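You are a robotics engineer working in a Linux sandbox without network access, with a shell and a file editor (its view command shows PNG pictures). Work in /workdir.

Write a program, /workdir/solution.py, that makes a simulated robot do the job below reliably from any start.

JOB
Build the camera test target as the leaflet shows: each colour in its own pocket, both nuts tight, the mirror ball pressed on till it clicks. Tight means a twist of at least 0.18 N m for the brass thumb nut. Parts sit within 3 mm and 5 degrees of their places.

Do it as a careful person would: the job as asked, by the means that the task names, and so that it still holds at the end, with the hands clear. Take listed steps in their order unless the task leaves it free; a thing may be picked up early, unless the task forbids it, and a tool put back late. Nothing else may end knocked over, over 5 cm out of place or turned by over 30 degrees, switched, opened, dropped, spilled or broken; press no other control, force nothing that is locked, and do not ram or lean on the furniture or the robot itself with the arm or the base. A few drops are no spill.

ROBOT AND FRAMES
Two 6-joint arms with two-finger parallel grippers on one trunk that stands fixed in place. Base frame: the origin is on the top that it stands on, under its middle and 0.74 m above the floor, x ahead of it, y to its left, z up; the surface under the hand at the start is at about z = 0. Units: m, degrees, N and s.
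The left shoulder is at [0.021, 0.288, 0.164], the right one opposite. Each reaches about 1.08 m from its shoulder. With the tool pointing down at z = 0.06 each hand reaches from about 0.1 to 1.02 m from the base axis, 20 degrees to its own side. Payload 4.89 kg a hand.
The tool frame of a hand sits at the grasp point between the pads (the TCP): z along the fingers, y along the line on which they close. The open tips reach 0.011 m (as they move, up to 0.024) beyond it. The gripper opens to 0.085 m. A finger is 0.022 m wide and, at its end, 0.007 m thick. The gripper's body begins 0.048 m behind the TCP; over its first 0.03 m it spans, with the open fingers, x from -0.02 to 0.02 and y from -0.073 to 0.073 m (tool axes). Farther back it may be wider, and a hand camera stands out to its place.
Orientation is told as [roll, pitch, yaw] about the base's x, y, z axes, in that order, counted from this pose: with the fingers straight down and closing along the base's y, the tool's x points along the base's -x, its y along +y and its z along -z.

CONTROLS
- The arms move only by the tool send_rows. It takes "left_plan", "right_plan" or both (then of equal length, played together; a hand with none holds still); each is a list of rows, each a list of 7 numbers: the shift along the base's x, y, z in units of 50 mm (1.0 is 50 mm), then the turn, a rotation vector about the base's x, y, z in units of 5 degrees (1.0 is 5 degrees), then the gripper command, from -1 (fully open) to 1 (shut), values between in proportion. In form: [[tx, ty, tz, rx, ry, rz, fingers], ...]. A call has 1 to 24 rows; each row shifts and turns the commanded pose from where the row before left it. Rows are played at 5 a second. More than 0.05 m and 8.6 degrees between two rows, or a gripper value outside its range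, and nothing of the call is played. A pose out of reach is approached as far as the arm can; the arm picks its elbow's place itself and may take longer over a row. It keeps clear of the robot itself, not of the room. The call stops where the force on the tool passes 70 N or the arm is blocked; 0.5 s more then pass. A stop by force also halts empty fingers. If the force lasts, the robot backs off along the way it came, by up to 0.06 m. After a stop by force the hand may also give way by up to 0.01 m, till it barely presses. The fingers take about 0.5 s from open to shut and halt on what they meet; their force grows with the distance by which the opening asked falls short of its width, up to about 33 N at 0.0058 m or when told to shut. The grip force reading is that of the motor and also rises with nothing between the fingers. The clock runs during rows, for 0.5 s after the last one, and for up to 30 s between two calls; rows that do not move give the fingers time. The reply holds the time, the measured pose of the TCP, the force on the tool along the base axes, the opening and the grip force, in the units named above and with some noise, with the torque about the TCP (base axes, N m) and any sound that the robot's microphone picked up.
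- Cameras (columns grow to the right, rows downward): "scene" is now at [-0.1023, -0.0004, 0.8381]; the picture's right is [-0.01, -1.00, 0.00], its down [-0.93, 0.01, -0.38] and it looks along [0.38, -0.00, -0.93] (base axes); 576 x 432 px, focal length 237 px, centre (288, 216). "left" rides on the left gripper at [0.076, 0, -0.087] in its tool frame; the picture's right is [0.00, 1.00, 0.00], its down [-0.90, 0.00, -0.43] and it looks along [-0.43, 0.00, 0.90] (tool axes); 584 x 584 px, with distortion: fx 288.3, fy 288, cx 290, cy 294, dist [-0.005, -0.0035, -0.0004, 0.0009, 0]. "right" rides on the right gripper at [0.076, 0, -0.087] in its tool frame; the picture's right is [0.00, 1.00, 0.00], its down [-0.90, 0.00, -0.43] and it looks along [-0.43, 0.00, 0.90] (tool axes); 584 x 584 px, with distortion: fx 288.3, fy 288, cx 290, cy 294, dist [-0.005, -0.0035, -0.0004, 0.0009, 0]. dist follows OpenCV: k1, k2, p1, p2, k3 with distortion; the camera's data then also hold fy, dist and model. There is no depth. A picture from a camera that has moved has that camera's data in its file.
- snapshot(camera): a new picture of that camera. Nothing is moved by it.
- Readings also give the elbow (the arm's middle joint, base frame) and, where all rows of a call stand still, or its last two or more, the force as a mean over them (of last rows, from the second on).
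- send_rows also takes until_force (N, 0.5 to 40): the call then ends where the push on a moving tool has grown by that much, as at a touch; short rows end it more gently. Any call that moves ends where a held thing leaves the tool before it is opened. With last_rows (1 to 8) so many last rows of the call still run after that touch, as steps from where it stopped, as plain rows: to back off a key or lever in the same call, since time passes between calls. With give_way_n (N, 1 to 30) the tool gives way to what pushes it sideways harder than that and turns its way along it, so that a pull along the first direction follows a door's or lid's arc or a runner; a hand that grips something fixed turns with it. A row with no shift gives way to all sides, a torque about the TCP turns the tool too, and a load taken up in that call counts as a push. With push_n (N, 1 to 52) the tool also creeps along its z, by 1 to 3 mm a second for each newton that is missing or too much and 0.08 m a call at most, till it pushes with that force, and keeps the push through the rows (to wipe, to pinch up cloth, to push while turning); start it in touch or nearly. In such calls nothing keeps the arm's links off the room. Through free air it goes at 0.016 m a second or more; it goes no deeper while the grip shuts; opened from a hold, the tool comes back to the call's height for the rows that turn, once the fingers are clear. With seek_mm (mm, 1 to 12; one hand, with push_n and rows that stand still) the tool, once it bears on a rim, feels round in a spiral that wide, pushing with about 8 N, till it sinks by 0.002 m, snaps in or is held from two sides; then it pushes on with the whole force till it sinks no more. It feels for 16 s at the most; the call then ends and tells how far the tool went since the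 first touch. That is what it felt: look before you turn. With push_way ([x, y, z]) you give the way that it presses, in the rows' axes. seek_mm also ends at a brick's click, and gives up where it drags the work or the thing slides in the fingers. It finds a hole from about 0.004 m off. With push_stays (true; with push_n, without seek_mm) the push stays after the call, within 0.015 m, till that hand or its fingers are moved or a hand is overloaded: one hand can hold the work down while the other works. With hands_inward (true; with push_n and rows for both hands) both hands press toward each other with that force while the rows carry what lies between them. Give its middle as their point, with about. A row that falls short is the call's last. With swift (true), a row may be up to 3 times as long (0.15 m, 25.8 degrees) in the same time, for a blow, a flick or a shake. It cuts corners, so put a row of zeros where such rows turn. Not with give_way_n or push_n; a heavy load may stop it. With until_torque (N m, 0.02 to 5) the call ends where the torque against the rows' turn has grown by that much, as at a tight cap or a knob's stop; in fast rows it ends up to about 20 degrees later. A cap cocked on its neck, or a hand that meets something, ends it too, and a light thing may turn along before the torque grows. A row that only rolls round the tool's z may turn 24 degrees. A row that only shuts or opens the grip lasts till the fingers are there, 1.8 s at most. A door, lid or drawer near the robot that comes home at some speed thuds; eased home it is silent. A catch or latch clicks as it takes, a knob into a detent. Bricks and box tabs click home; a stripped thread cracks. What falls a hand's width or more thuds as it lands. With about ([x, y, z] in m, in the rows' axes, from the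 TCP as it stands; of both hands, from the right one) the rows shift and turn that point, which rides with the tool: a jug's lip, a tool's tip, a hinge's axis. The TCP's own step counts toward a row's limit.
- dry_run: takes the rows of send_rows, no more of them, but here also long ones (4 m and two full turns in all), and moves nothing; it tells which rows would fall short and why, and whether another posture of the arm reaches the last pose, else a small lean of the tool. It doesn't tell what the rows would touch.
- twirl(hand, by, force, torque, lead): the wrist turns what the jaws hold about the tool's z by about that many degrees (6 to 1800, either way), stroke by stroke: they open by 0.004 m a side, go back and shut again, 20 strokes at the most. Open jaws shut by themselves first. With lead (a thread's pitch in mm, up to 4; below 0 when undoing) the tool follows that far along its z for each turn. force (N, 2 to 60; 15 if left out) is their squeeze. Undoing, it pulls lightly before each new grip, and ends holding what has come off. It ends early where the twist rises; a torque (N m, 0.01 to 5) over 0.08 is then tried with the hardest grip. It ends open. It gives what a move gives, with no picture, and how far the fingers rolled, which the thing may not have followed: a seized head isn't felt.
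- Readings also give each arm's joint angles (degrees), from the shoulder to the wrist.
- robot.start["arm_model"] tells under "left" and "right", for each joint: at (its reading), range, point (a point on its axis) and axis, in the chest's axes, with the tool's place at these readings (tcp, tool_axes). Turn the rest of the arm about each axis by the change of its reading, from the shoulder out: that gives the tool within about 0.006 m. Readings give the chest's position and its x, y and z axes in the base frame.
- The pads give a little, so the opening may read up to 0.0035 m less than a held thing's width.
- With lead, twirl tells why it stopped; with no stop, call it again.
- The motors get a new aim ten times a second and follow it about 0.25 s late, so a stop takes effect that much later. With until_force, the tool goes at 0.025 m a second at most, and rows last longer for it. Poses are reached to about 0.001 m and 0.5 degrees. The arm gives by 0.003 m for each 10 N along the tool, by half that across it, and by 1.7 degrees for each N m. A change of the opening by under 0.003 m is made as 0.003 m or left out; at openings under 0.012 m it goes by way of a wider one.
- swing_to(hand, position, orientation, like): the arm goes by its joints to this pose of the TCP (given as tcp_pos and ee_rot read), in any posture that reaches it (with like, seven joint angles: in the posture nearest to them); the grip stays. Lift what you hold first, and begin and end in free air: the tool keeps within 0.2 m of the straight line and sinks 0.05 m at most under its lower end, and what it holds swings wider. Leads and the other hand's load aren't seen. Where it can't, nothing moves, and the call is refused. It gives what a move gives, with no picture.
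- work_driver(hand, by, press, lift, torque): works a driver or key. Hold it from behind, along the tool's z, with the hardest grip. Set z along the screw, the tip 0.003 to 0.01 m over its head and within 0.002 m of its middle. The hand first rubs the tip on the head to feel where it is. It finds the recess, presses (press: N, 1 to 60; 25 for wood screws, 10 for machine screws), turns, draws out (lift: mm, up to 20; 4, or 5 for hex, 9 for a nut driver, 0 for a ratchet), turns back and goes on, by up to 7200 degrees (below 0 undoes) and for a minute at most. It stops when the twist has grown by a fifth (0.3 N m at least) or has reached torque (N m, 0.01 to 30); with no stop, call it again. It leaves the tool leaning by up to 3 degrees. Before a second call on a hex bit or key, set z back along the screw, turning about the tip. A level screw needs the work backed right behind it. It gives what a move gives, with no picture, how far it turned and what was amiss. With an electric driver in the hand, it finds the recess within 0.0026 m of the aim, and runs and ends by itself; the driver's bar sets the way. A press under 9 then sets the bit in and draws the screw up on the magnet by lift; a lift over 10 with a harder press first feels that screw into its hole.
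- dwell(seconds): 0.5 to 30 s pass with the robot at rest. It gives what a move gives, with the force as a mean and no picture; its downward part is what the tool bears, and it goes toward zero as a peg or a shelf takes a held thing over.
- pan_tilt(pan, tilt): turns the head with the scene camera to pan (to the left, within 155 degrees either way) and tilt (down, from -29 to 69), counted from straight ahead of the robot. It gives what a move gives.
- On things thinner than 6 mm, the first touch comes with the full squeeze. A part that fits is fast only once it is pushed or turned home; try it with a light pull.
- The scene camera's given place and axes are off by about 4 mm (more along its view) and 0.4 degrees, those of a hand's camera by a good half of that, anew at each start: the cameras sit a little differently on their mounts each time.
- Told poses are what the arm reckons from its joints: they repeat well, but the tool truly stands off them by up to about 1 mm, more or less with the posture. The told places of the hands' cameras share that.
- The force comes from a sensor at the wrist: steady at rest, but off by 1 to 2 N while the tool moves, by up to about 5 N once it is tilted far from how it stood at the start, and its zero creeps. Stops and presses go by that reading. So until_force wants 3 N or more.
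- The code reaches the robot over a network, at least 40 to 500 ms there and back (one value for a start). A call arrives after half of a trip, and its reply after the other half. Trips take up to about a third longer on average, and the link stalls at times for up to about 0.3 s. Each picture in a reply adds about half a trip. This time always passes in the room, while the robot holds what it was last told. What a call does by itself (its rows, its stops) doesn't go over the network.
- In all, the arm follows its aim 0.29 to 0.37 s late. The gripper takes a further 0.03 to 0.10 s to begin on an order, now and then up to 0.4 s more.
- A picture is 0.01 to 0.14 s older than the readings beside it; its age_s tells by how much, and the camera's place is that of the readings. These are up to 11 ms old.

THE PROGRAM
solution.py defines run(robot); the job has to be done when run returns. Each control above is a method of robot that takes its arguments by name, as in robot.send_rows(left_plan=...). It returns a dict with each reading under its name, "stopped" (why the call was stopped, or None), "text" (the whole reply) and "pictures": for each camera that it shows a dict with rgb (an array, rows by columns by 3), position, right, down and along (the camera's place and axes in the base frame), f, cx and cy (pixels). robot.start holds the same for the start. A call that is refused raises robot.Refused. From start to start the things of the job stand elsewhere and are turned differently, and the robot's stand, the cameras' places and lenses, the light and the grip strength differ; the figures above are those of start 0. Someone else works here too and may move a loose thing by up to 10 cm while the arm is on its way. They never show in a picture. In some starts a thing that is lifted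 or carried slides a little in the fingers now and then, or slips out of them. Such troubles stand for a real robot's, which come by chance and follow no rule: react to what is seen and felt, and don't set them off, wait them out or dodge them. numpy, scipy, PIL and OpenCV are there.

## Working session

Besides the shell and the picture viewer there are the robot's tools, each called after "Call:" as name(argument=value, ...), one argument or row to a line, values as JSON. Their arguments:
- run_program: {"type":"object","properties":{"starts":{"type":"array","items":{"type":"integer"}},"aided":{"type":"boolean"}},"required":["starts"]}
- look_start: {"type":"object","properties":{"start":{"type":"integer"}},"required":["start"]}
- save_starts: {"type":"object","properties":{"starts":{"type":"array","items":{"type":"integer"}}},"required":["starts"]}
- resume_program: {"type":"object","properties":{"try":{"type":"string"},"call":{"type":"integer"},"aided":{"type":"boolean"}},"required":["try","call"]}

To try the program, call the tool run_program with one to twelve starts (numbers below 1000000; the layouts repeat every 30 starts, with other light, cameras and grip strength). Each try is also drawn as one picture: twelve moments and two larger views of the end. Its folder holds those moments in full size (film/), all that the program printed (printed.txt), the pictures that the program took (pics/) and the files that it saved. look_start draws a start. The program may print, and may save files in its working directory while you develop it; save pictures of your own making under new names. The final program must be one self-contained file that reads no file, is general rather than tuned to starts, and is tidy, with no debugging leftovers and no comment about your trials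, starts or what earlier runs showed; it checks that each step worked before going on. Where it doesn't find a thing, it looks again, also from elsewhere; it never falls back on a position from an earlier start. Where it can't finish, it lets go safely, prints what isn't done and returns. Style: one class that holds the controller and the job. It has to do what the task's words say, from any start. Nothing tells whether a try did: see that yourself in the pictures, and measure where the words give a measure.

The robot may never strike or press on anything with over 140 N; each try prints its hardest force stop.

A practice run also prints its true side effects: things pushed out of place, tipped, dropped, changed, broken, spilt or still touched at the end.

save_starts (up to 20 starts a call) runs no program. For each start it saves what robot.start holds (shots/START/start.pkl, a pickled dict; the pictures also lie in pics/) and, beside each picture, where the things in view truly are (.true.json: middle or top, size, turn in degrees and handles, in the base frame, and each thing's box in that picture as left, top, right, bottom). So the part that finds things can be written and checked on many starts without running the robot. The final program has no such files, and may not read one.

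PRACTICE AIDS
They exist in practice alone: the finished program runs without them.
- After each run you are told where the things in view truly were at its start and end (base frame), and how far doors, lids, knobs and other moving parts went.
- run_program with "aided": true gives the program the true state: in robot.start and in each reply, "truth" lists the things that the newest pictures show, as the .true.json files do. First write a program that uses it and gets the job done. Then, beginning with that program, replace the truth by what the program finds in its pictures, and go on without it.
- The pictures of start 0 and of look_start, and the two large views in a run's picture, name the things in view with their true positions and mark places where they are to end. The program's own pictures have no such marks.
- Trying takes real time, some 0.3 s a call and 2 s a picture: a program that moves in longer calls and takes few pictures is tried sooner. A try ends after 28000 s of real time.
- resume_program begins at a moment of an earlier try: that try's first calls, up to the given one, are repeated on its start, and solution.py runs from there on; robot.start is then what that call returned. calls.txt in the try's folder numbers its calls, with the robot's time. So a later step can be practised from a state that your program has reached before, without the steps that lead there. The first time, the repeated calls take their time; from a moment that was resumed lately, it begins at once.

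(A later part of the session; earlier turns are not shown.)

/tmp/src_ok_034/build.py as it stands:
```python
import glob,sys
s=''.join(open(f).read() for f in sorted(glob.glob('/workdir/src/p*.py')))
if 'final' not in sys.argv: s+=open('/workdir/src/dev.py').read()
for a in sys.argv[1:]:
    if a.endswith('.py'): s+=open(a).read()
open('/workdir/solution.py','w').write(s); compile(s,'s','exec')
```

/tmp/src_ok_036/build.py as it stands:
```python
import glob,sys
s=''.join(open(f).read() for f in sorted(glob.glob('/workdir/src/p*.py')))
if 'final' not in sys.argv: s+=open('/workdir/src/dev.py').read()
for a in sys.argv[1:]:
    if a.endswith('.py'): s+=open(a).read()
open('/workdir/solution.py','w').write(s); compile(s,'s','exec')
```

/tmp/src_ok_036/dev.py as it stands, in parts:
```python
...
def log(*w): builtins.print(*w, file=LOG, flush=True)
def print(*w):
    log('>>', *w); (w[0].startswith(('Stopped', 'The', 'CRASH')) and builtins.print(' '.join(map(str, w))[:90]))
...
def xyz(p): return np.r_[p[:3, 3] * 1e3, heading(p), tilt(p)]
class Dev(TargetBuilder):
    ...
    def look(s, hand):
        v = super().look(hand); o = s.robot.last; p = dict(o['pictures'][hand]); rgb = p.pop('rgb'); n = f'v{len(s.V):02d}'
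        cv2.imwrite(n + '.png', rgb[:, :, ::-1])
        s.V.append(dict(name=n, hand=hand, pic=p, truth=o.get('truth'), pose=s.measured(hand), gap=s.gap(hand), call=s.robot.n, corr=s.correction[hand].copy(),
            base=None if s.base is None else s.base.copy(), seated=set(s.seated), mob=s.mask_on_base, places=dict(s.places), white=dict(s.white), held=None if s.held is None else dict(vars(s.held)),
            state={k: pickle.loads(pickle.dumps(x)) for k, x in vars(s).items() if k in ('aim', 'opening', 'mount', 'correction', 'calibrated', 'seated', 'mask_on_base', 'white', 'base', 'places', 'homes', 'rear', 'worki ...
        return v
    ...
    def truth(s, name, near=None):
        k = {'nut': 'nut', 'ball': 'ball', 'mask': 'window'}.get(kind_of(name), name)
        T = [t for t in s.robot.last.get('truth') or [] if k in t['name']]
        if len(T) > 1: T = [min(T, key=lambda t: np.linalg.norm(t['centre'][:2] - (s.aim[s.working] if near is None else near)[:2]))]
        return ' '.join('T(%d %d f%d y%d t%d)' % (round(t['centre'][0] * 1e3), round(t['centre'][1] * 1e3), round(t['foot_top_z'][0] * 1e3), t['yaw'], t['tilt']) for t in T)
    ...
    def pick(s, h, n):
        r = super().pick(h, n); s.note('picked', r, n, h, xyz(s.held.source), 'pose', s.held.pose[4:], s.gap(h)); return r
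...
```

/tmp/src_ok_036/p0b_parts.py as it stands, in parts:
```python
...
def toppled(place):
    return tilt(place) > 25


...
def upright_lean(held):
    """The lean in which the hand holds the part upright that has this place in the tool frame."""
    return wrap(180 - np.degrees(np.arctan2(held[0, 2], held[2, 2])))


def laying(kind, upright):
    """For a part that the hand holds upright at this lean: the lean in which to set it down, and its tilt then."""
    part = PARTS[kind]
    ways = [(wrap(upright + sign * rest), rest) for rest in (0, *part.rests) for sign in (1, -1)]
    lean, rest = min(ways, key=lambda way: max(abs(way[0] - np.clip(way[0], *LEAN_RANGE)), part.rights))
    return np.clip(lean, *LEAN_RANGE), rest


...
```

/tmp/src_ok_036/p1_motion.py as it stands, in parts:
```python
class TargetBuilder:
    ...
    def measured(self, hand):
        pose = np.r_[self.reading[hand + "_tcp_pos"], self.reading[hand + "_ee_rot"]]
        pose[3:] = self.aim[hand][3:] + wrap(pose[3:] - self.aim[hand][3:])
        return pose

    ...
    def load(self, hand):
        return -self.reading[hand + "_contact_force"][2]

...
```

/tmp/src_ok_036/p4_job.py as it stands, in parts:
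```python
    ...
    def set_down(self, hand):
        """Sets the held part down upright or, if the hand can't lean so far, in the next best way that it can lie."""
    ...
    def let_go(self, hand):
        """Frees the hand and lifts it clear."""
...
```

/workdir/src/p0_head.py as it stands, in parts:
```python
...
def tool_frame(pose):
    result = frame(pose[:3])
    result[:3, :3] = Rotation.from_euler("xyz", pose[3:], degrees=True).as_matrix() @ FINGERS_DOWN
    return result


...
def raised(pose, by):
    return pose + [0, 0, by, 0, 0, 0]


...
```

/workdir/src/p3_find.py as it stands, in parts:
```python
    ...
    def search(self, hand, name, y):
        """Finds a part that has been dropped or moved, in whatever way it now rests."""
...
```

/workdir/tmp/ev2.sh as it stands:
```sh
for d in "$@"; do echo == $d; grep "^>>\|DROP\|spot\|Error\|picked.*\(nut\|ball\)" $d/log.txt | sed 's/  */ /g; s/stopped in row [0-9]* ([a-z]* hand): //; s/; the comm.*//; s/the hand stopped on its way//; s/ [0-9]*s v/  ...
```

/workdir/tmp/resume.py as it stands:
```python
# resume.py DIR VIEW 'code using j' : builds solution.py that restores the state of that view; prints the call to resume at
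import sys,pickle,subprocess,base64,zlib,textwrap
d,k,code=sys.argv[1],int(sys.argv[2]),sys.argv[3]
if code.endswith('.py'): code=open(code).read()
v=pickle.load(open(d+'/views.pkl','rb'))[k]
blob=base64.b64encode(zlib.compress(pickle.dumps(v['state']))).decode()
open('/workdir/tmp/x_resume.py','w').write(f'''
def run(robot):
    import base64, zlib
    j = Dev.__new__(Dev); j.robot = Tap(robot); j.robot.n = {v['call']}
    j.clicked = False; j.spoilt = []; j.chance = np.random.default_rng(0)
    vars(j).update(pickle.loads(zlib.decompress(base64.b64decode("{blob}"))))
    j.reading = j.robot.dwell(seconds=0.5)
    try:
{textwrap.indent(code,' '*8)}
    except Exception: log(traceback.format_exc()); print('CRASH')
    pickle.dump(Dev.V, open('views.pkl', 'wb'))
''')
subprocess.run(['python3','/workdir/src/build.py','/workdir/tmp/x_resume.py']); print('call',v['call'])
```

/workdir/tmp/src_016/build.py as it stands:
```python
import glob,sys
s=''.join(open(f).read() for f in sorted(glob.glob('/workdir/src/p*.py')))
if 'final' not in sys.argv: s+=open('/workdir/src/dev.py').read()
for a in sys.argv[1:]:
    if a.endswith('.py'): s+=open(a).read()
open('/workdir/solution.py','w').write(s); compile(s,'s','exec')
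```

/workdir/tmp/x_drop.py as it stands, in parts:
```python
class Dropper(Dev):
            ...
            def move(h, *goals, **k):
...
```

```bash
cd /workdir && cat > tmp/tr.py <<'E'
import pickle,sys,numpy as np
V=pickle.load(open(sys.argv[1]+'/views.pkl','rb')); last=None
for v in V:
    for t in v.get('truth') or []:
        if sys.argv[2] in t['name']:
            s='%d %d f%d y%d t%d'%(round(t['centre'][0]*1e3),round(t['centre'][1]*1e3),round(t['foot_top_z'][0]*1e3),t['yaw'],t['tilt'])
            if s!=last: print(v['name'],v['call'],v['hand'],t['name'],s)
            last=s
E
python3 tmp/tr.py runs/037_start101 ball; grep -n "DROP\|found" runs/037_start101/log.txt | head -20 | cut -c1-220; cat runs/037_start101/printed.txt | tail -30 | cut -c1-300; ls runs/037_start101 | grep -v "^v"; sed -n 600,680p runs/037_start101/calls.txt | cut -c1-150
```

```text
v00 9 left mirror ball 192 245 f4 y-90 t0
v131 622 left mirror ball 271 -83 f58 y-2 t1
v132 634 left mirror ball 294 -108 f-16 y125 t77
2:   [33 48s v8] found {'mask': [297, 315, 15, 90]}
3:   [33 48s v8] found {'first': [194, 389, 4, 0], 'second': [195, 320, 3, 0]}
4:   [33 48s v8] found {'ball': [190, 245, 2, 0]}
6:   [56 88s v15] found {'blue': [208, -187, 4, 0], 'green': [290, -338, 4, 1], 'red': [208, -263, 4, 0], 'yellow': [288, -186, 4, 0], 'grey': [209, -339, 4, 1], 'white': [265, -263, 5, 12]}
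15:   [103 148s v23] DROP green block [266.11  -9.7  137.  ] T(259 -122 f-1 y66 t155)
17:   [114 159s v26] found {'red': [208, -263, 4, 0], 'yellow': [288, -187, 4, 1], 'grey': [209, -339, 4, 1], 'white': [265, -264, 4, 12], 'green': [258, -120, 10, 67]}
26:   [170 244s v39] found {'yellow': [288, -186, 4, 0], 'grey': [209, -339, 4, 0], 'white': [264, -263, 4, 12], 'red': [216, -197, 4, -2]}
48:   [283 400s v60] DROP white block [229.9  -43.48 136.64] T(228 -118 f-1 y-89 t25)
50:   [294 412s v63] found {'white': [227, -120, 2, 1]}
66:   [358 516s v76] DROP mask [250.01 112.32 151.25] T(268 203 f6 y-90 t7)
68:   [369 530s v79] found {'mask': [267, 201, 20, 90]}
78:   [425 617s v90] DROP first nut [230.67 217.97 149.31] T(227 281 f4 y150 t180)
80:   [436 630s v93] found {'second': [195, 320, 3, 0], 'first': [227, 280, 0, 0]}
85:   [477 704s v102] found {'second': [195, 320, 4, 0], 'first': [297, 290, 6, 0]}
90:   [519 776s v111] found {'second': [194, 320, 3, 0], 'first': [295, 290, 3, 0]}
103:   [580 859s v122] DROP second nut [210.53 276.63 149.25] T(200 286 f4 y-91 t0)
105:   [591 872s v125] found {'second': [198, 286, 5, 0]}
117:   [656 963s v138] found {'ball': [236, 132, -18, 0]}
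120:   [704 1025s v147] found {'ball': [305, -106, -24, 0]}
123:   [752 1087s v156] found {'ball': [305, -106, -24, 0]}
Stopped: the ball isn't in its place. Not done: the mirror ball pressed on.
calls.txt
film
film.png
log.txt
pics
printed.txt
solution.py
600 891.4 s snapshot
601 894.8 s dry_run
602 895.0 s dry_run
603 895.2 s dry_run
604 895.4 s dry_run
605 895.6 s dry_run
606 895.8 s dry_run
607 896.0 s dry_run
608 896.4 s dry_run
609 900.0 s send_rows
610 900.2 s snapshot
611 900.5 s dry_run
612 904.4 s send_rows
613 904.6 s snapshot
614 905.8 s send_rows
615 907.8 s send_rows
616 909.1 s send_rows
617 910.3 s send_rows
618 911.6 s send_rows
619 911.9 s dry_run
620 912.1 s dry_run
621 916.6 s send_rows
622 916.8 s snapshot
623 918.4 s send_rows
624 919.7 s send_rows
625 921.0 s send_rows
626 923.6 s send_rows
627 924.7 s send_rows
628 926.0 s send_rows
629 927.0 s send_rows
630 928.7 s send_rows
631 930.0 s send_rows
632 930.2 s dry_run
633 934.3 s send_rows
634 934.5 s snapshot
635 934.8 s dry_run
636 937.9 s send_rows
637 938.0 s snapshot
638 938.5 s dry_run
639 938.7 s dry_run
640 939.1 s dry_run
641 943.1 s send_rows
642 943.4 s snapshot
643 943.9 s dry_run
644 948.2 s send_rows
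645 948.4 s snapshot
646 949.8 s send_rows
647 950.9 s send_rows
648 951.1 s dry_run
649 955.2 s send_rows
650 955.4 s snapshot
651 955.8 s dry_run
652 960.0 s send_rows
653 960.2 s snapshot
654 960.5 s dry_run
655 963.4 s send_rows
656 963.6 s snapshot
657 968.0 s dry_run
658 968.2 s dry_run
659 968.4 s dry_run
660 968.6 s dry_run
661 968.8 s dry_run
662 969.0 s dry_run
663 973.9 s send_rows
664 974.1 s snapshot
665 974.6 s dry_run
666 978.4 s send_rows
667 978.6 s snapshot
668 979.1 s dry_run
669 983.0 s send_rows
670 983.2 s snapshot
671 988.5 s dry_run
672 988.7 s dry_run
673 989.0 s dry_run
674 989.2 s dry_run
675 989.6 s dry_run
676 989.7 s dry_run
677 989.9 s dry_run
678 990.1 s dry_run
679 994.0 s send_rows
680 994.2 s snapshot
```

```bash
cd /workdir && cat tmp/up.py; python3 tmp/up.py tmp/a.png 1 2 runs/037_start101/v130.png runs/037_start101/v131.png runs/037_start101/v143.png
```

```text
import sys,cv2,numpy as np
# up.py out scale rot files...
out=sys.argv[1]; sc=float(sys.argv[2]); rot=int(sys.argv[3]); ims=[]
for f in sys.argv[4:]:
    box=None
    if '@' in f: f,b=f.split('@'); box=list(map(int,b.split(',')))
    im=cv2.imread(f)
    if box: im=im[box[1]:box[3],box[0]:box[2]]
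    if rot: im=im[::-1,::-1]
    ims.append(cv2.resize(im,None,fx=sc,fy=sc,interpolation=cv2.INTER_CUBIC))
H=max(i.shape[0] for i in ims); W=max(i.shape[1] for i in ims)
ims=[cv2.copyMakeBorder(i,0,H-i.shape[0],0,W-i.shape[1],0) for i in ims]
n=len(ims); c=n if n<=2 else (2 if n==4 else (3 if n<=9 else 4))
while len(ims)%c: ims.append(np.zeros_like(ims[0]))
cv2.imwrite(out,np.vstack([np.hstack(ims[i:i+c]) for i in range(0,len(ims),c)]))
```

View /workdir/tmp/a.png

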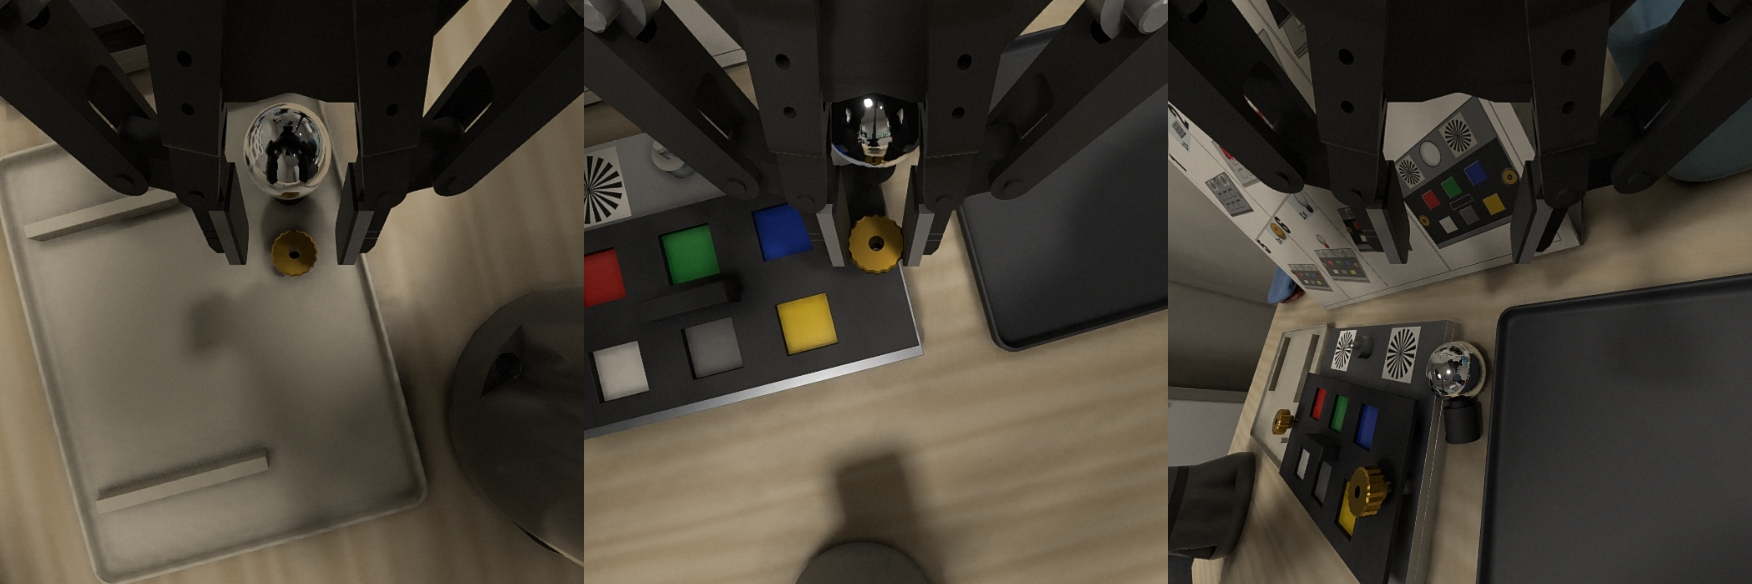

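```bash
cd /workdir && N=60 bash tmp/ev2.sh runs/037_start98 | tail -42; python3 tmp/tr.py runs/037_start98 ball | tr '\n' ';' | sed 's/left mirror ball //g'; echo; grep -h "^>>" runs/03[3-6]_*/log.txt | sed 's/(.*//' | sort | uniq -c | sort -rn | head -30; python3 - <<'E'
import json,glob
for s in (0,5,11):
    for f in glob.glob(f'shots/{s}/pics/*scene*.true.json')[:1]:
        T=json.load(open(f)); T=T if isinstance(T,list) else T.get('things',T)
        print([(t['name'],t.get('size'),t.get('foot_top_z')) for t in T if 'tray' in t['name']])
E
```

```text
== runs/037_start98
 [103 v23] DROP green block [251.6 -28.2 135.7] T(270 -104 f17 y-98 t0)
 [123 v29] spot 0.3 [ 270.6 -103.9 16.2 171.9 0.6] az 119 T(270 -104 f17 y-98 t0)
 [254 v52] DROP white block [319.2 -22.1 134.9] T(324 -113 f17 y-97 t0)
 [274 v58] spot 0.1 [ 325.0 -112.9 15.7 -7. 0.8] az 153 T(324 -113 f17 y-97 t0)
 [329 v68] DROP mask [331.3 216.3 149.9] T(347 261 f15 y-89 t0)
 [349 v74] spot 0.2 [347.2 260.2 15.0 90.8 0.2] az -42 T(347 261 f15 y-89 t0)
 [390 v81] pick first nut left [246.3 338.9 3.8 0. 0.6 ] pose [ 25.1 -15.3] 0.0239
 [396 v82] DROP first nut [317.4 138.8 148.5] T(282 207 f-4 y-82 t47)
 [417 v88] spot 0.2 [ 284.7 212.2 9.2 -113.2 48.8 ] az -113 T(282 207 f-4 y-82 t47)
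>> first nut: the fingers met something
 [451 v97] spot 0.2 [ 279.2 206.8 9.4 -120.8 56.6] az -121 T(274 200 f-4 y-83 t47)
 [469 v100] pick first nut left [ 277.5 205.1 9.3 -121.5 46.4] pose [-8.5 66.8] 0.0239
 [503 v105] pick second nut left [237.3 259.7 4.1 -0. 0.2] pose [25. 15.3] 0.0239
 [509 v106] DROP second nut [162.2 12.8 148.7] T(180 91 f0 y-123 t0)
 [529 v112] spot 0.1 [180.1 90.7 0.2 0.0 0.0] az -173 T(180 91 f0 y-123 t0)
>> second nut: the fingers met something
 [560 v120] spot 0.1 [180.4 90.8 0.3 0.0 0.0] az -174 T(180 91 f0 y-123 t0)
 [575 v122] pick second nut left [180.5 91.0 -0.2 0.0 0.7] pose [15.1 89.9] 0.0239
>> ball: it isn't where it was
 [622 v133] spot 0.1 [233.4 184.8 4.2 0. 0.0] az -116 T(233 185 f4 y-91 t0)
 [639 v136] pick ball left [233.4 184.8 4.6 0.0 0.3] pose [-10.1 29.9] 0.0396
 [645 v137] DROP ball [234.5 105.1 166.4] T(261 166 f-8 y-127 t78)
 [665 v143] spot 0.1 [238.7 184.9 14.1 -40.0 77.3] az -39 T(261 166 f-8 y-127 t78)
 [684 v146] pick ball left [238.4 184.6 15.1 -40.4 78.4] pose [ 44.5 -39.5] 0.0392
 [690 v147] DROP ball [264.0 97.8 163.6] T(270 143 f-6 y172 t157)
 [710 v153] spot 0.2 [272.4 146.1 -19.2 0.0 0.0] az 1 T(270 143 f-6 y172 t157)
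 [727 v156] pick ball left [271.9 145.8 -19.5 0.0 0.1] pose [-10.5 -15.1] 0.0377
>> ball: no way there is in reach
 [798 v165] spot 1.0 [200.1 -71.7 6.1 168.2 41.7] az 168 T(344 203 f-8 y123 t78)
 [807 v168] spot 1.1 [325.7 -93.7 -15.4 0.0 0.0] az 21 T(344 203 f-8 y123 t78)
 [822 v173] spot 0.1 [341.2 172.1 14.5 86.0 77.1] az 85 T(344 203 f-8 y123 t78)
 [844 v176] pick ball right [341.9 173.3 13.6 86.0 78.3] pose [44.3 85. ] 0.0392
>> The camera test target is built.
v00 9 242 195 f4 y-90 t0;v91 429 241 194 f4 y-90 t0;v92 436 234 189 f4 y-85 t0;v100 463 234 189 f4 y-86 t0;v101 474 233 185 f4 y-91 t0;v137 645 261 166 f-8 y-127 t78;v147 690 270 143 f-6 y172 t157;v157 731 236 -91 f67 y175 t159;v158 734 316 -12 f279 y-170 t165;v159 737 316 167 f279 y-170 t165;v160 753 344 203 f-8 y123 t78;v177 849 right mirror ball 241 -91 f54 y18 t0;v178 858 right mirror ball 242 -90 f28 y18 t0;
     21 >> The camera test target is built.
      9 >> first nut: it has to be set upright first
      2 >> yellow block: it isn't where it was
      2 >> grey block: the hand stopped on its way 
      2 >> green block: it isn't where it was
      2 >> first nut: the hand stopped on its way 
      2 >> blue block: it isn't where it was
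      1 >> yellow block: the hand stopped on its way 
      1 >> white block: it isn't where it was
      1 >> second nut: it isn't in the fingers
      1 >> mask: it isn't where it was
      1 >> grey block: it isn't where it was
      1 >> grey block: it isn't to be seen within reach
      1 >> grey block: it isn't in the fingers
      1 >> Stopped: not every block sits in its pocket. Not done: the pockets filled, the mask laid on, both nuts tight, the mirror ball pressed on.
[('block tray', [0.26, 0.2, 0.012], [0.0, 0.012])]
[('block tray', [0.26, 0.2, 0.012], [0.0, 0.012])]
[('mask tray', [0.26, 0.2, 0.015], [0.0, 0.015])]
```

```bash
cd /workdir && grep -l "upright first" runs/03[3-6]_*/log.txt; grep -A14 "727 " runs/037_start98/log.txt | cut -c1-200; for f in $(grep -l "upright first" runs/03[3-6]_*/log.txt); do N=40 bash tmp/ev2.sh $(dirname $f); done
```

```text
runs/035_start87/log.txt
   [727 1218s v156] picked True ball left [271.97 145.86 -19.51   0.03   0.18] pose [-10.5 -15.1] 0.0377
   [731 1222s v157]   held [-16.59  -2.47   2.75  -2.79  23.23  -0.5 ] r0.29 [224.06 -88.5   56.79 -16.38  23.38] T(236 -91 f67 y175 t159)
>> ball: no way there is in reach
   [759 1262s v162] found {}
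   [798 1295s v165] spot [186.03 -52.5   66.45] 1.01 [200.16 -71.73   6.14 168.22  41.71] az 168 T(344 203 f-8 y123 t78)
   [807 1317s v168] spot [295.76 -66.8   67.81] 1.18 [325.78 -93.71 -15.48   0.03   0.08] az 21 T(344 203 f-8 y123 t78)
   [813 1333s v170] found {}
   [822 1352s v173] spot [345.77 211.78  19.37] 0.15 [341.22 172.19  14.56  86.05  77.19] az 85 T(344 203 f-8 y123 t78)
   [843 1396s v176]   pull 0.7
   [844 1397s v176] picked True ball right [341.96 173.39  13.64  86.09  78.32] pose [44.3 85. ] 0.0392
   [849 1405s v177]   held [-0.21  0.5  -0.59  0.63  0.18 -0.  ] r0.69 [241.83 -90.46  53.77   9.98   0.86] T(241 -91 f54 y18 t0)
   [849 1405s v177]   base [-0.39 -0.58  0.22  0.01  0.01  0.11] 0.76 0.70 goal [ -0.78 -34.21  10.44]
   [852 1411s v177]   above 2.0 err [ 0.83  0.22  1.8  -0.12 -0.09  0.06] F [-0.1, 0.2, 2.2]
      HEARD 853 ['heard: snap']
   [861 1424s v179]   sits ball True [ 0.01  0.42 -1.71 -0.02  0.25 -0.  ] r0.58 T(242 -90 f28 y18 t0)
== runs/035_start87
>> green block: it isn't where it was
 [113 v28] spot 0.1 [ 353.9 -371.3 3.9 -174.3 1.6] az 168 T(355 -371 f4 y-85 t0)
 [304 v62] pick first nut left [212.1 343.7 3.6 -0. 0.3] pose [ 25. -15.2] 0.0252
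>> first nut:  (the held thing left the tool
 [327 v68] spot 0.1 [ 214.5 346.9 8.4 -150.6 44.9 ] az -152 T(210 344 f-4 y-77 t47)
 [344 v71] pick first nut left [ 214.7 346.7 9.1 -150.5 44.7] pose [44.5 27.7] 0.024
>> first nut: it has to be set upright first
 [370 v77] spot 0.1 [218.9 344.2 8.8 163.6 46.0] az 163 T(214 346 f-4 y-120 t47)
 [385 v80] pick first nut left [219.2 344.4 9.7 162.9 46.8] pose [ 26.7 -13.7] 0.024
>> first nut: it has to be set upright first
 [411 v86] spot 0.1 [217.9 342. 9.0 153.1 46.5] az 151 T(213 344 f-4 y-136 t47)
 [426 v89] pick first nut left [217.7 341.4 9.5 153.9 47.9] pose [ 26.5 -32.3] 0.024
>> first nut: it has to be set upright first
 [452 v95] spot 0.1 [ 219.0 345.4 8.7 -178.2 45.3] az -180 T(213 345 f-4 y-105 t47)
 [467 v98] pick first nut left [ 219.3 345.8 9.4 -178.9 46.5] pose [26.8 3.5] 0.0244
>> first nut: it has to be set upright first
 [491 v104] spot 0.1 [218.4 344.0 8.7 165.2 47.7] az 165 T(213 345 f-4 y-122 t47)
 [506 v107] pick first nut left [218.2 343.4 9.8 165.9 48.5] pose [ 26.7 -18.4] 0.024
>> first nut: it has to be set upright first
 [530 v113] spot 0.1 [ 218.2 345.9 9.1 -176.0 48.8] az -177 T(212 346 f-4 y-105 t47)
 [545 v116] pick first nut left [ 218.6 346.1 10.0 -175.9 49.4] pose [26.8 2.6] 0.0244
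>> first nut: it has to be set upright first
 [569 v122] spot 0.2 [216.8 343.0 8.6 152.3 45.9] az 150 T(212 345 f-4 y-137 t47)
 [584 v125] pick first nut left [216.7 342.2 9.7 153.2 48.6] pose [ 26.7 -33.3] 0.024
>> first nut: it has to be set upright first
 [610 v131] spot 0.1 [218.0 342.0 8.7 153.2 45.3] az 151 T(213 345 f-4 y-135 t47)
 [626 v134] pick first nut left [218.2 341.5 10.1 153.8 49.4 ] pose [ 26.7 -30.9] 0.024
>> first nut: it has to be set upright first
 [650 v140] spot 0.1 [222.2 342.1 9.2 164.5 47.4] az 164 T(217 344 f-4 y-121 t47)
 [665 v143] pick first nut left [222.5 342.1 9.9 164.4 48.8] pose [ 17.7 -15.2] 0.024
>> first nut: it has to be set upright first
 [691 v149] spot 0.1 [209.4 345.7 3.8 -0.0 0.3] az 179 T(210 345 f4 y-98 t0)
 [706 v151] pick first nut left [209.9 345.5 4.4 -0.0 0.7] pose [ 24.9 -15. ] 0.0256
>> first nut:  (the held thing left the tool
 [729 v157] spot 0.1 [211.3 343.4 3.7 -0.0 0.2] az 178 T(212 343 f4 y-81 t0)
 [742 v159] pick first nut left [211.5 343.5 3.8 -0.0 0.5] pose [ 24.9 -14.9] 0.024
 [830 v165] pick second nut left [210.2 273.7 3.8 0. 0.3] pose [25.1 -0.1] 0.026
 [1094 v179] pick ball left [204.1 199.2 4.3 0.0 0.2] pose [-10. 29.9] 0.0396
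>> The camera test target is built.
```

```bash
cd /workdir && sed -n 728,760p runs/037_start98/calls.txt | tr '\n' ';' ; python3 - <<'E'
import pickle,numpy as np
np.set_printoptions(precision=3,suppress=True)
V=pickle.load(open('runs/037_start98/views.pkl','rb'))
for v in V[156:163]: print(v['name'],v['call'],v['pose'])
E
cat > tmp/c1.py <<'E'
j.pick('left','first nut'); log('held', upright_lean(j.held.place), laying('nut', upright_lean(j.held.place)))
j.look('left'); log(j.truth('first nut'), xyz(tool_frame(j.measured('left'))@j.held.place))
j.set_down('left'); j.look('left'); log(j.aim['left'], j.reading['stopped'], j.truth('first nut'), xyz(tool_frame(j.measured('left'))@j.held.place))
j.move('left', opening=.04); j.look('left'); log(j.truth('first nut'))
j.move('left', raised(j.aim['left'], .05)); j.look('left'); log(j.truth('first nut'))
E
python3 tmp/resume.py runs/035_start87 78 tmp/c1.py
```

```text
728 1218.2 s dry_run;729 1218.6 s dry_run;730 1222.0 s send_rows;731 1222.4 s snapshot;732 1223.4 s dry_run;733 1227.1 s send_rows;734 1227.5 s snapshot;735 1228.0 s dry_run;736 1230.8 s send_rows;737 1231.2 s snapshot;738 1235.7 s dry_run;739 1236.1 s dry_run;740 1236.5 s dry_run;741 1236.9 s dry_run;742 1237.2 s dry_run;743 1237.7 s dry_run;744 1238.1 s dry_run;745 1238.5 s dry_run;746 1238.9 s dry_run;747 1244.3 s send_rows;748 1246.6 s send_rows;749 1248.1 s send_rows;750 1249.5 s send_rows;751 1250.0 s dry_run;752 1253.0 s send_rows;753 1253.4 s snapshot;754 1254.1 s dry_run;755 1258.3 s send_rows;756 1258.8 s snapshot;757 1259.3 s dry_run;758 1262.4 s send_rows;759 1262.8 s snapshot;760 1267.5 s dry_run;v156 722 [  0.271   0.146   0.079  -0.2    -9.9   -14.7  ]
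v157 731 [  0.24  -0.09   0.11  -0.3  -10.6  -15.1 ]
v158 734 [ 0.32  -0.009  0.319  0.1    0.     0.1  ]
v159 737 [ 0.32   0.169  0.319 -0.1    0.1    0.   ]
v160 753 [ 0.278  0.023  0.149  0.2    0.1   59.8  ]
v161 756 [ 0.32  0.12  0.32  0.   -0.1   0.1 ]
v162 759 [ 0.319  0.3    0.32   0.    -0.1    0.1  ]
call 374
```

Call:
resume_program(
  try="035_start87",
  call=374,
  aided=true,
)

```text
start 87: the program ran to its end; ended at 641 s after 20 calls; force stops 0; side effects: none; picture: runs/038_start87/film.png
truly, at the start (base frame, m): target base middle [0.274, -0.019, 0.02], turned -103.0 degrees; red block middle [0.262, -0.334, 0.013], turned 91.0 degrees; green block middle [0.335, -0.394, 0.013], turned -87.0 degrees; blue block middle [0.247, -0.246, 0.013], turned -87.0 degrees; white block middle [0.331, -0.318, 0.013], turned -87.0 degrees; grey block middle [0.255, -0.398, 0.013], turned -87.0 degrees; yellow block middle [0.327, -0.242, 0.013], turned -87.0 degrees; window mask middle [0.333, 0.29, 0.025], turned 87.0 degrees; brass thumb nut middle [0.212, 0.344, 0.012], turned -92.0 degrees; brass thumb nut middle [0.211, 0.274, 0.012], turned -92.0 degrees; target leaflet middle [0.553, 0.029, 0.133], turned -97.0 degrees; yellow t-shirt middle [0.568, -0.421, 0.036], its own corners (two of the hem, then the upper outer ends) [[0.489, -0.425, 0.005], [0.561, -0.417, 0.005], [0.617, -0.519, 0.005], [0.513, -0.344, 0.005]], the middle of its top edge [0.652, -0.444, 0.009], 20% lying open; blue washing tub middle [0.565, -0.43, 0.043], turned -90.0 degrees; block tray middle [0.291, -0.32, 0.006], turned -87.0 degrees
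truly, at the end (base frame, m): target base middle [0.274, -0.019, 0.02], turned -103.0 degrees; window mask middle [0.25, -0.015, 0.038], turned -103.0 degrees; brass thumb nut middle [0.216, 0.353, 0.014], turned -87.0 degrees; brass thumb nut middle [0.211, 0.274, 0.012], turned -92.0 degrees; mirror ball middle [0.205, 0.199, 0.035], turned -92.0 degrees; mask tray middle [0.274, 0.267, 0.008], turned -92.0 degrees; folded blue t-shirt middle [0.585, 0.435, 0.031], turned -89.0 degrees; folded red t-shirt middle [0.595, 0.439, 0.01], turned -91.0 degrees; yellow t-shirt middle [0.568, -0.421, 0.036], its own corners (two of the hem, then the upper outer ends) [[0.489, -0.425, 0.005], [0.561, -0.417, 0.005], [0.617, -0.519, 0.005], [0.513, -0.344, 0.005]], the middle of its top edge [0.652, -0.444, 0.009], 20% lying open; blue washing tub middle [0.565, -0.43, 0.043], turned -90.0 degrees; block tray middle [0.291, -0.32, 0.006], turned -87.0 degrees
CRASH
```

```bash
cd /workdir && cat runs/038_start87/log.txt | cut -c1-220
```

```text
   [389 635s v2]   pull 0.8
   [390 636s v2] picked True first nut left [219.19 344.09   9.96 163.45  48.34] pose [ 26.7 -16.1] 0.024
held 75.03957281572264 (np.float64(62.0), 0)
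T(213 346 f12 y-121 t47) [218.96 344.15  24.96 -16.16  48.14]
      STOP 394 stopped in row 11 (left hand): the held thing left the tool; the commanded pose is now the measured one
Traceback (most recent call last):
  File "solution.py", line 1593, in run
    j.set_down('left'); j.look('left'); log(j.aim['left'], j.reading['stopped'], j.truth('first nut'), xyz(tool_frame(j.measured('left'))@j.held.place))
    ~~~~~~~~~~^^^^^^^^
  File "solution.py", line 1270, in set_down
    self.carry(hand, raised(goal, 0.02))
    ~~~~~~~~~~^^^^^^^^^^^^^^^^^^^^^^^^^^
  File "solution.py", line 1140, in carry
    self.travel(hand, goal, level=cloud[near, 2].max(initial=0.03) + 0.012 + hanging)
    ~~~~~~~~~~~^^^^^^^^^^^^^^^^^^^^^^^^^^^^^^^^^^^^^^^^^^^^^^^^^^^^^^^^^^^^^^^^^^^^^^
  File "solution.py", line 500, in travel
    raise RuntimeError(f"the hand stopped on its way ({stopped})")
RuntimeError: the hand stopped on its way (stopped in row 11 (left hand): the held thing left the tool; the commanded pose is now the measured one)

>> CRASH
```

```bash
cd /workdir && cat > tmp/c1.py <<'E'
for k in range(4):
  try:
    if 'first nut' not in j.places: j.search('left','first nut',.3)
    if not toppled(j.places['first nut']): break
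    j.pick('left','first nut'); log('held', upright_lean(j.held.place), laying('nut', upright_lean(j.held.place)))
    j.set_down('left'); j.look('left'); log(len(j.V)-1, j.aim['left'], j.reading['stopped'], j.truth('first nut'), xyz(tool_frame(j.measured('left'))@j.held.place))
    j.move('left', opening=.04); j.look('left'); log(j.truth('first nut')); j.held=None
    j.move('left', raised(j.aim['left'], .05)); j.look('left'); log(j.truth('first nut'))
  except RuntimeError as e: log(e); j.let_go('left')
E
python3 tmp/resume.py runs/035_start87 78 tmp/c1.py
```

```text
call 374
```

Call:
resume_program(
  try="035_start87",
  call=374,
  aided=true,
)

```text
start 87: the program ran to its end; ended at 679 s after 41 calls; force stops 0; side effects: none; picture: runs/039_start87/film.png
truly, at the start (base frame, m): target base middle [0.274, -0.019, 0.02], turned -103.0 degrees; red block middle [0.262, -0.334, 0.013], turned 91.0 degrees; green block middle [0.335, -0.394, 0.013], turned -87.0 degrees; blue block middle [0.247, -0.246, 0.013], turned -87.0 degrees; white block middle [0.331, -0.318, 0.013], turned -87.0 degrees; grey block middle [0.255, -0.398, 0.013], turned -87.0 degrees; yellow block middle [0.327, -0.242, 0.013], turned -87.0 degrees; window mask middle [0.333, 0.29, 0.025], turned 87.0 degrees; brass thumb nut middle [0.212, 0.344, 0.012], turned -92.0 degrees; brass thumb nut middle [0.211, 0.274, 0.012], turned -92.0 degrees; target leaflet middle [0.553, 0.029, 0.133], turned -97.0 degrees; yellow t-shirt middle [0.568, -0.421, 0.036], its own corners (two of the hem, then the upper outer ends) [[0.489, -0.425, 0.005], [0.561, -0.417, 0.005], [0.617, -0.519, 0.005], [0.513, -0.344, 0.005]], the middle of its top edge [0.652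, -0.444, 0.009], 20% lying open; blue washing tub middle [0.565, -0.43, 0.043], turned -90.0 degrees; block tray middle [0.291, -0.32, 0.006], turned -87.0 degrees
truly, at the end (base frame, m): target base middle [0.274, -0.019, 0.02], turned -103.0 degrees; red block middle [0.29, 0.035, 0.019], turned 77.0 degrees; green block middle [0.277, -0.019, 0.019], turned -103.0 degrees; blue block middle [0.265, -0.074, 0.019], turned -103.0 degrees; white block middle [0.236, 0.047, 0.019], turned -103.0 degrees; window mask middle [0.25, -0.015, 0.038], turned -103.0 degrees; brass thumb nut middle [0.228, 0.35, 0.012], turned -144.0 degrees; brass thumb nut middle [0.211, 0.274, 0.012], turned -92.0 degrees; mirror ball middle [0.205, 0.199, 0.035], turned -92.0 degrees; mask tray middle [0.274, 0.267, 0.008], turned -92.0 degrees; folded blue t-shirt middle [0.585, 0.435, 0.031], turned -89.0 degrees; target leaflet middle [0.553, 0.029, 0.133], turned -97.0 degrees; folded red t-shirt middle [0.595, 0.439, 0.01], turned -91.0 degrees; yellow t-shirt middle [0.568, -0.421, 0.036], its own corners (two of the hem, then the upper outer ends) [[0.489, -0.425, 0.005], [0.561, -0.417, 0.005], [0.617, -0.519, 0.005], [0.513, -0.344, 0.005]], the middle of its top edge [0.652, -0.444, 0.009], 20% lying open; blue washing tub middle [0.565, -0.43, 0.043], turned -90.0 degrees; block tray middle [0.291, -0.32, 0.006], turned -87.0 degrees
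```

```bash
cd /workdir && cat runs/039_start87/log.txt | cut -c1-220
```

```text
   [389 635s v2]   pull 1.1
it isn't in the fingers
      STOP 393 stopped in row 1 (left hand): the held thing left the tool; the commanded pose is now the measured one
>> first nut: the hand stopped on its way (stopped in row 1 (left hand): the held thing left the tool; the commanded pose is now the measured one)
   [404 654s v5] found {'second': [209, 273, 5, 0], 'first': [227, 349, 5, 0]}
   [415 678s v8] spot [226.7  348.82  15.31] 0.12 [226.87 349.96   3.88   0.06   0.23] az -177 T(228 350 f4 y-144 t0)
```

```bash
cd /workdir && sed -n '/\[344 /,/\[470 /p' runs/035_start87/log.txt | cut -c1-200; sed -n '385,396p' runs/035_start87/calls.txt | tr '\n' ';'; grep -c "left the tool" runs/03[3-6]*/log.txt | tr '\n' ' ' | sed 's/runs.//g; s/.log.txt//g'
```

```text
   [344 557s v71] picked True first nut left [ 214.74  346.73    9.11 -150.58   44.78] pose [44.5 27.7] 0.024
>> first nut: it has to be set upright first
   [359 579s v74] found {'second': [209, 273, 6, 0], 'first': [211, 346, 1, 0]}
   [370 603s v77] spot [211.5  345.75  17.08] 0.18 [218.91 344.21   8.85 163.6   46.01] az 163 T(214 346 f-4 y-120 t47)
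   [384 630s v80]   pull 0.8
   [385 632s v80] picked True first nut left [219.27 344.4    9.75 162.94  46.85] pose [ 26.7 -13.7] 0.024
>> first nut: it has to be set upright first
   [400 653s v83] found {'second': [209, 273, 6, 0], 'first': [211, 345, -1, 0]}
   [411 678s v86] spot [211.35 344.9   16.34] 0.17 [217.97 342.     9.02 153.13  46.51] az 151 T(213 344 f-4 y-136 t47)
   [425 704s v89]   pull 0.9
   [426 705s v89] picked True first nut left [217.79 341.45   9.55 153.91  47.95] pose [ 26.5 -32.3] 0.024
>> first nut: it has to be set upright first
   [441 727s v92] found {'second': [209, 273, 6, 0], 'first': [211, 346, -2, 0]}
   [452 752s v95] spot [211.22 345.36  15.83] 0.18 [ 219.05  345.42    8.78 -178.23   45.38] az -180 T(213 345 f-4 y-105 t47)
   [466 778s v98]   pull 1.0
   [467 779s v98] picked True first nut left [ 219.33  345.81    9.49 -178.9    46.57] pose [26.8  3.5] 0.0244
>> first nut: it has to be set upright first
   [482 801s v101] found {'second': [209, 273, 5, 0], 'first': [210, 346, 2, 0]}
   [491 822s v104] spot [210.77 345.73  14.94] 0.19 [218.45 344.04   8.74 165.22  47.78] az 165 T(213 345 f-4 y-122 t47)
   [505 850s v107]   pull 0.8
   [506 851s v107] picked True first nut left [218.28 343.4    9.8  165.98  48.52] pose [ 26.7 -18.4] 0.024
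>> first nut: it has to be set upright first
   [521 873s v110] found {'second': [209, 273, 6, 0], 'first': [210, 345, 1, 0]}
   [530 894s v113] spot [210.16 345.37  15.71] 0.19 [ 218.29  345.95    9.12 -176.03   48.81] az -177 T(212 346 f-4 y-105 t47)
   [544 920s v116]   pull 0.8
   [545 922s v116] picked True first nut left [ 218.66  346.1    10.09 -175.94   49.42] pose [26.8  2.6] 0.0244
>> first nut: it has to be set upright first
   [560 944s v119] found {'second': [209, 274, 5, 0], 'first': [210, 346, -1, 0]}
   [569 966s v122] spot [210.   346.29  15.44] 0.20 [216.84 343.03   8.6  152.35  45.92] az 150 T(212 345 f-4 y-137 t47)
   [583 993s v125]   pull 1.8
   [584 995s v125] picked True first nut left [216.78 342.2    9.78 153.25  48.69] pose [ 26.7 -33.3] 0.024
>> first nut: it has to be set upright first
   [599 1016s v128] found {'second': [209, 274, 5, 0], 'first': [211, 345, 0, 0]}
   [610 1040s v131] spot [211.56 345.11  15.98] 0.16 [218.02 342.04   8.76 153.21  45.32] az 151 T(213 345 f-4 y-135 t47)
   [625 1070s v134]   pull 1.0
   [626 1072s v134] picked True first nut left [218.2  341.54  10.18 153.86  49.4 ] pose [ 26.7 -30.9] 0.024
>> first nut: it has to be set upright first
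   [641 1093s v137] found {'second': [209, 274, 5, 0], 'first': [214, 344, 4, 0]}
   [650 1112s v140] spot [214.28 344.06  15.87] 0.17 [222.26 342.18   9.21 164.59  47.42] az 164 T(217 344 f-4 y-121 t47)
   [664 1141s v143]   pull 1.1
   [665 1142s v143] picked True first nut left [222.55 342.16   9.97 164.42  48.87] pose [ 17.7 -15.2] 0.024
>> first nut: it has to be set upright first
   [680 1165s v146] found {'second': [209, 274, 6, 0], 'first': [209, 346, 3, 0]}
   [691 1189s v149] spot [208.86 346.36  12.69] 0.12 [209.48 345.74   3.83  -0.05   0.34] az 179 T(210 345 f4 y-98 t0)
   [705 1214s v151]   pull 0.8
   [706 1216s v151] picked True first nut left [209.92 345.53   4.43  -0.05   0.71] pose [ 24.9 -15. ] 0.0256
      STOP 709 stopped in row 4 (left hand): the held thing left the tool; the commanded pose is now the measured one
>> first nut: the hand stopped on its way (stopped in row 4 (left hand): the held thing left the tool; the commanded pose is now the measured one)
   [720 1234s v154] found {'second': [209, 273, 5, 0], 'first': [211, 345, 1, 0]}
   [729 1253s v157] spot [210.64 344.81  11.06] 0.13 [211.31 343.49   3.78  -0.02   0.27] az 178 T(212 343 f4 y-81 t0)
   [741 1273s v159]   pull 0.8
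   [742 1274s v159] picked True first nut left [211.57 343.55   3.82  -0.02   0.55] pose [ 24.9 -14.9] 0.024
   [746 1278s v160]   held [ 0.73  0.8   0.11  0.   -0.01 -0.  ] r0.63 [272.54  86.73  58.77 -14.76   0.23] T(272 86 f59 y-81 t1)
   [746 1278s v160]   base [-0.12  0.52 -0.05 -0.   -0.    0.02] 0.88 0.24 goal [ -0.    25.46 -15.  ]
   [749 1284s v160]   above 2.5 err [ 0.29 -0.11  2.57  0.1  -0.26 -0.2 ] F [0.7, -1.0, 1.6]
   [751 1288s v160]   above -0.7 err [ -1.21  -2.21  -0.63   0.4    0.14 -25.7 ] F [0.6, -0.5, 0.3]
   [751 1288s v160]   turned -0.6 -0.7
   [752 1289s v160]   pull 11.5
   [761 1303s v162]   sits first nut True [-1.06  0.67 -0.96  0.3   0.55 -0.  ] r0.64 T(272 88 f38 y-107 t0)
   [817 1420s v163] worked first nut 0 True turns 5.30 grip 17.8
   [829 1436s v165]   pull 1.2
   [830 1438s v165] picked True second nut left [210.27 273.74   3.8    0.     0.38] pose [25.1 -0.1] 0.026
   [834 1442s v166]   held [ 1.09  0.28  0.12 -0.   -0.01 -0.  ] r0.72 [ 227.2  -115.59   58.83  -15.01    0.16] T(227 -115 f59 y-107 t1)
   [834 1442s v166]   base [ 0.15 -0.2  -0.01  0.    0.    0.06] 0.82 0.27 goal [  0.    25.45 -15.  ]
   [837 1448s v166]   above -0.7 err [ 0.66  0.5  -0.72  0.1   0.15 -0.  ] F [1.0, -1.6, 0.6]
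   [839 1452s v166]   above -0.6 err [ -1.24  -3.    -0.62   0.1    0.15 -25.6 ] F [0.8, -0.8, 0.5]
   [839 1452s v166]   turned -0.5 -0.6
   [840 1454s v166]   pull 8.4
   [849 1467s v168]   sits second nut True [-0.21 -0.82 -0.27 -0.1   0.23  0.  ] r0.66 T(226 -115 f38 y-132 t0)
   [905 1579s v169] worked second nut 0 True turns 5.30 grip 17.8
   [925 1612s v170] first nut [0.0, -0.01, 0.0, 0.0, 0.01, 0.01, 0.04, -0.01, 0.01, 0.0, -0.02, 0.03]
   [941 1640s v170] first nut [0.0, 0.01, -0.01, -0.01, 0.0, 0.01, 0.03, 0.02, 0.05, 0.07, 0.06, 0.07, 0.07, 0.09]
   [943 1642s v170] worked first nut 0.09 False turns 6.21 grip 30.6
   [966 1680s v171] second nut [0.0, 0.04, 0.02, 0.03, 0.06, 0.05, 0.02, 0.04, 0.04, 0.05, 0.05, 0.04, 0.06, 0.06]
   [973 1692s v171] second nut [0.0, 0.04, 0.09, 0.11, 0.1]
   [975 1695s v171] worked second nut 0.09 True turns 5.87 grip 30.6
   [985 1710s v172] first nut [0.0, 0.31]
   [987 1713s v172] worked first nut 0.09 True turns 6.25 grip 30.5
   [997 1727s v173] first nut [0.0, 0.34]
   [999 1730s v173] worked first nut 0.2 True turns 6.29 grip 30.7
   [1017 1756s v174] second nut [0.0, 0.16, 0.22, 0.17, 0.19, 0.18, 0.19, 0.2, 0.26, 0.27]
   [1019 1758s v174] worked second nut 0.2 True turns 6.07 grip 30.8
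   [1051 1806s v175] first nut [0.0, 0.32, 0.37, 0.3, 0.23, 0.15, 0.04, -0.08, 0.42, 0.34, 0.24, 0.15, 0.08, 0.01, 0.19, 0.36, 0.27, 0.2, 0.14, 0.07, -0.09, 0.39, 0.32, 0.28]
   [1053 1809s v175] worked first nut 0.38 True turns 6.76 grip 31.2
   [1076 1846s v176] second nut [0.0, -0.01, 0.29, 0.28, 0.32, 0.36, 0.36, 0.38, 0.28, 0.16, 0.08, 0.0, 0.06, 0.49]
   [1078 1848s v176] worked second nut 0.38 True turns 6.37 grip 30.2
   [1093 1873s v179]   pull 1.0
   [1094 1875s v179] picked True ball left [204.17 199.22   4.33   0.01   0.26] pose [-10.   29.9] 0.0396
   [1098 1879s v180]   held [ 0.6   0.69 -0.18  0.53 -0.46 -0.  ] r0.72 [335.31 -31.93  54.82 -14.93   0.81] T(335 -32 f55 y-136 t0)
   [1098 1879s v180]   base [ 0.36 -0.08  0.39  0.01  0.    0.03] 0.72 0.82 goal [ -0.53  -9.72 -14.91]
   [1101 1885s v180]   above 1.3 err [ 0.64  0.02  0.93  0.13 -0.08  0.01] F [1.6, 0.6, 0.3]
      HEARD 1102 ['heard: snap']
   [1110 1897s v182]   sits ball True [-0.35  0.58  0.51  0.15 -0.59  0.01] r0.58 T(336 -33 f28 y-136 t0)
>> The camera test target is built.
385 631.7 s send_rows;386 632.2 s dry_run;387 632.7 s dry_run;388 635.3 s send_rows;389 637.3 s send_rows;390 638.8 s send_rows;391 640.4 s send_rows;392 640.9 s dry_run;393 644.8 s send_rows;394 645.2 s snapshot;395 645.9 s dry_run;396 649.4 s send_rows;033_start19:0 033_start21:0 034_start12:0 034_start17:0 034_start18:0 034_start20:0 035_start82:0 035_start83:0 035_start84:0 035_start85:0 035_start86:1 035_start87:4 035_start88:0 035_start89:0 036_start90:0 036_start91:0 036_start92:0 036_start93:2 036_start94:0 036_start95:2 036_start96:2 036_start97:0 
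```

```bash
cd /workdir && python3 tmp/resume.py runs/035_start87 87 tmp/c1.py
```

```text
call 415
```

Call:
resume_program(
  try="035_start87",
  call=415,
  aided=true,
)

```text
start 87: the program ran to its end; ended at 755 s after 43 calls; force stops 0; side effects: none; picture: runs/040_start87/film.png
truly, at the start (base frame, m): target base middle [0.274, -0.019, 0.02], turned -103.0 degrees; red block middle [0.262, -0.334, 0.013], turned 91.0 degrees; green block middle [0.335, -0.394, 0.013], turned -87.0 degrees; blue block middle [0.247, -0.246, 0.013], turned -87.0 degrees; white block middle [0.331, -0.318, 0.013], turned -87.0 degrees; grey block middle [0.255, -0.398, 0.013], turned -87.0 degrees; yellow block middle [0.327, -0.242, 0.013], turned -87.0 degrees; window mask middle [0.333, 0.29, 0.025], turned 87.0 degrees; brass thumb nut middle [0.212, 0.344, 0.012], turned -92.0 degrees; brass thumb nut middle [0.211, 0.274, 0.012], turned -92.0 degrees; target leaflet middle [0.553, 0.029, 0.133], turned -97.0 degrees; yellow t-shirt middle [0.568, -0.421, 0.036], its own corners (two of the hem, then the upper outer ends) [[0.489, -0.425, 0.005], [0.561, -0.417, 0.005], [0.617, -0.519, 0.005], [0.513, -0.344, 0.005]], the middle of its top edge [0.652, -0.444, 0.009], 20% lying open; blue washing tub middle [0.565, -0.43, 0.043], turned -90.0 degrees; block tray middle [0.291, -0.32, 0.006], turned -87.0 degrees
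truly, at the end (base frame, m): target base middle [0.274, -0.019, 0.02], turned -103.0 degrees; red block middle [0.29, 0.035, 0.019], turned 77.0 degrees; green block middle [0.277, -0.019, 0.019], turned -103.0 degrees; blue block middle [0.265, -0.074, 0.019], turned -103.0 degrees; window mask middle [0.25, -0.015, 0.038], turned -103.0 degrees; brass thumb nut middle [0.214, 0.347, 0.012], turned -98.0 degrees; brass thumb nut middle [0.21, 0.274, 0.012], turned -92.0 degrees; mirror ball middle [0.204, 0.199, 0.035], turned -92.0 degrees; mask tray middle [0.274, 0.267, 0.008], turned -92.0 degrees; folded blue t-shirt middle [0.585, 0.435, 0.031], turned -89.0 degrees; folded red t-shirt middle [0.595, 0.439, 0.01], turned -91.0 degrees; target leaflet middle [0.553, 0.029, 0.133], turned -97.0 degrees; yellow t-shirt middle [0.568, -0.421, 0.036], its own corners (two of the hem, then the upper outer ends) [[0.489, -0.425, 0.005], [0.561, -0.417, 0.005], [0.617, -0.519, 0.005], [0.513, -0.344, 0.005]], the middle of its top edge [0.652, -0.444, 0.009], 20% lying open; blue washing tub middle [0.565, -0.43, 0.043], turned -90.0 degrees; block tray middle [0.291, -0.32, 0.006], turned -87.0 degrees
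```

```bash
cd /workdir && cat runs/040_start87/log.txt | cut -c1-220
```

```text
   [430 709s v2]   pull 1.5
   [431 710s v2] picked True first nut left [217.6  341.73   8.67 153.47  45.62] pose [ 26.7 -31. ] 0.024
held 72.31910772248673 (np.float64(62.0), 0)
3 [ 0.23  0.35  0.03  0.4  62.   15.4 ] stopped in row 1 (left hand): the force on the tool changed by as much as was asked; the commanded pose now lies on the row's line, as far along as the tool got T(212 346 f2 y-97 t
T(214 347 f4 y-98 t0)
T(214 347 f4 y-98 t0)
   [449 736s v8] found {'second': [209, 273, 6, 0], 'first': [213, 348, 2, 0]}
   [458 754s v11] spot [212.5  348.12  11.4 ] 0.12 [213.2  346.89   3.45  -0.02   0.25] az 177 T(214 347 f4 y-98 t0)
```

```bash
cd /workdir && grep -A1 "^3 " runs/040_start87/log.txt | cut -c200-330; python3 tmp/up.py tmp/a.png 2 2 runs/040_start87/v03.png@170,250,420,450 runs/040_start87/v04.png@170,250,420,450; ls runs/040_start87/film | head -20
```

```text
t T(212 346 f2 y-97 t12) [212.72 346.21   5.41  15.01  10.32]

00_612s.png
01_612s.png
02_645s.png
03_645s.png
04_645s.png
05_682s.png
06_682s.png
07_718s.png
08_718s.png
09_718s.png
10_755s.png
11_755s.png
```

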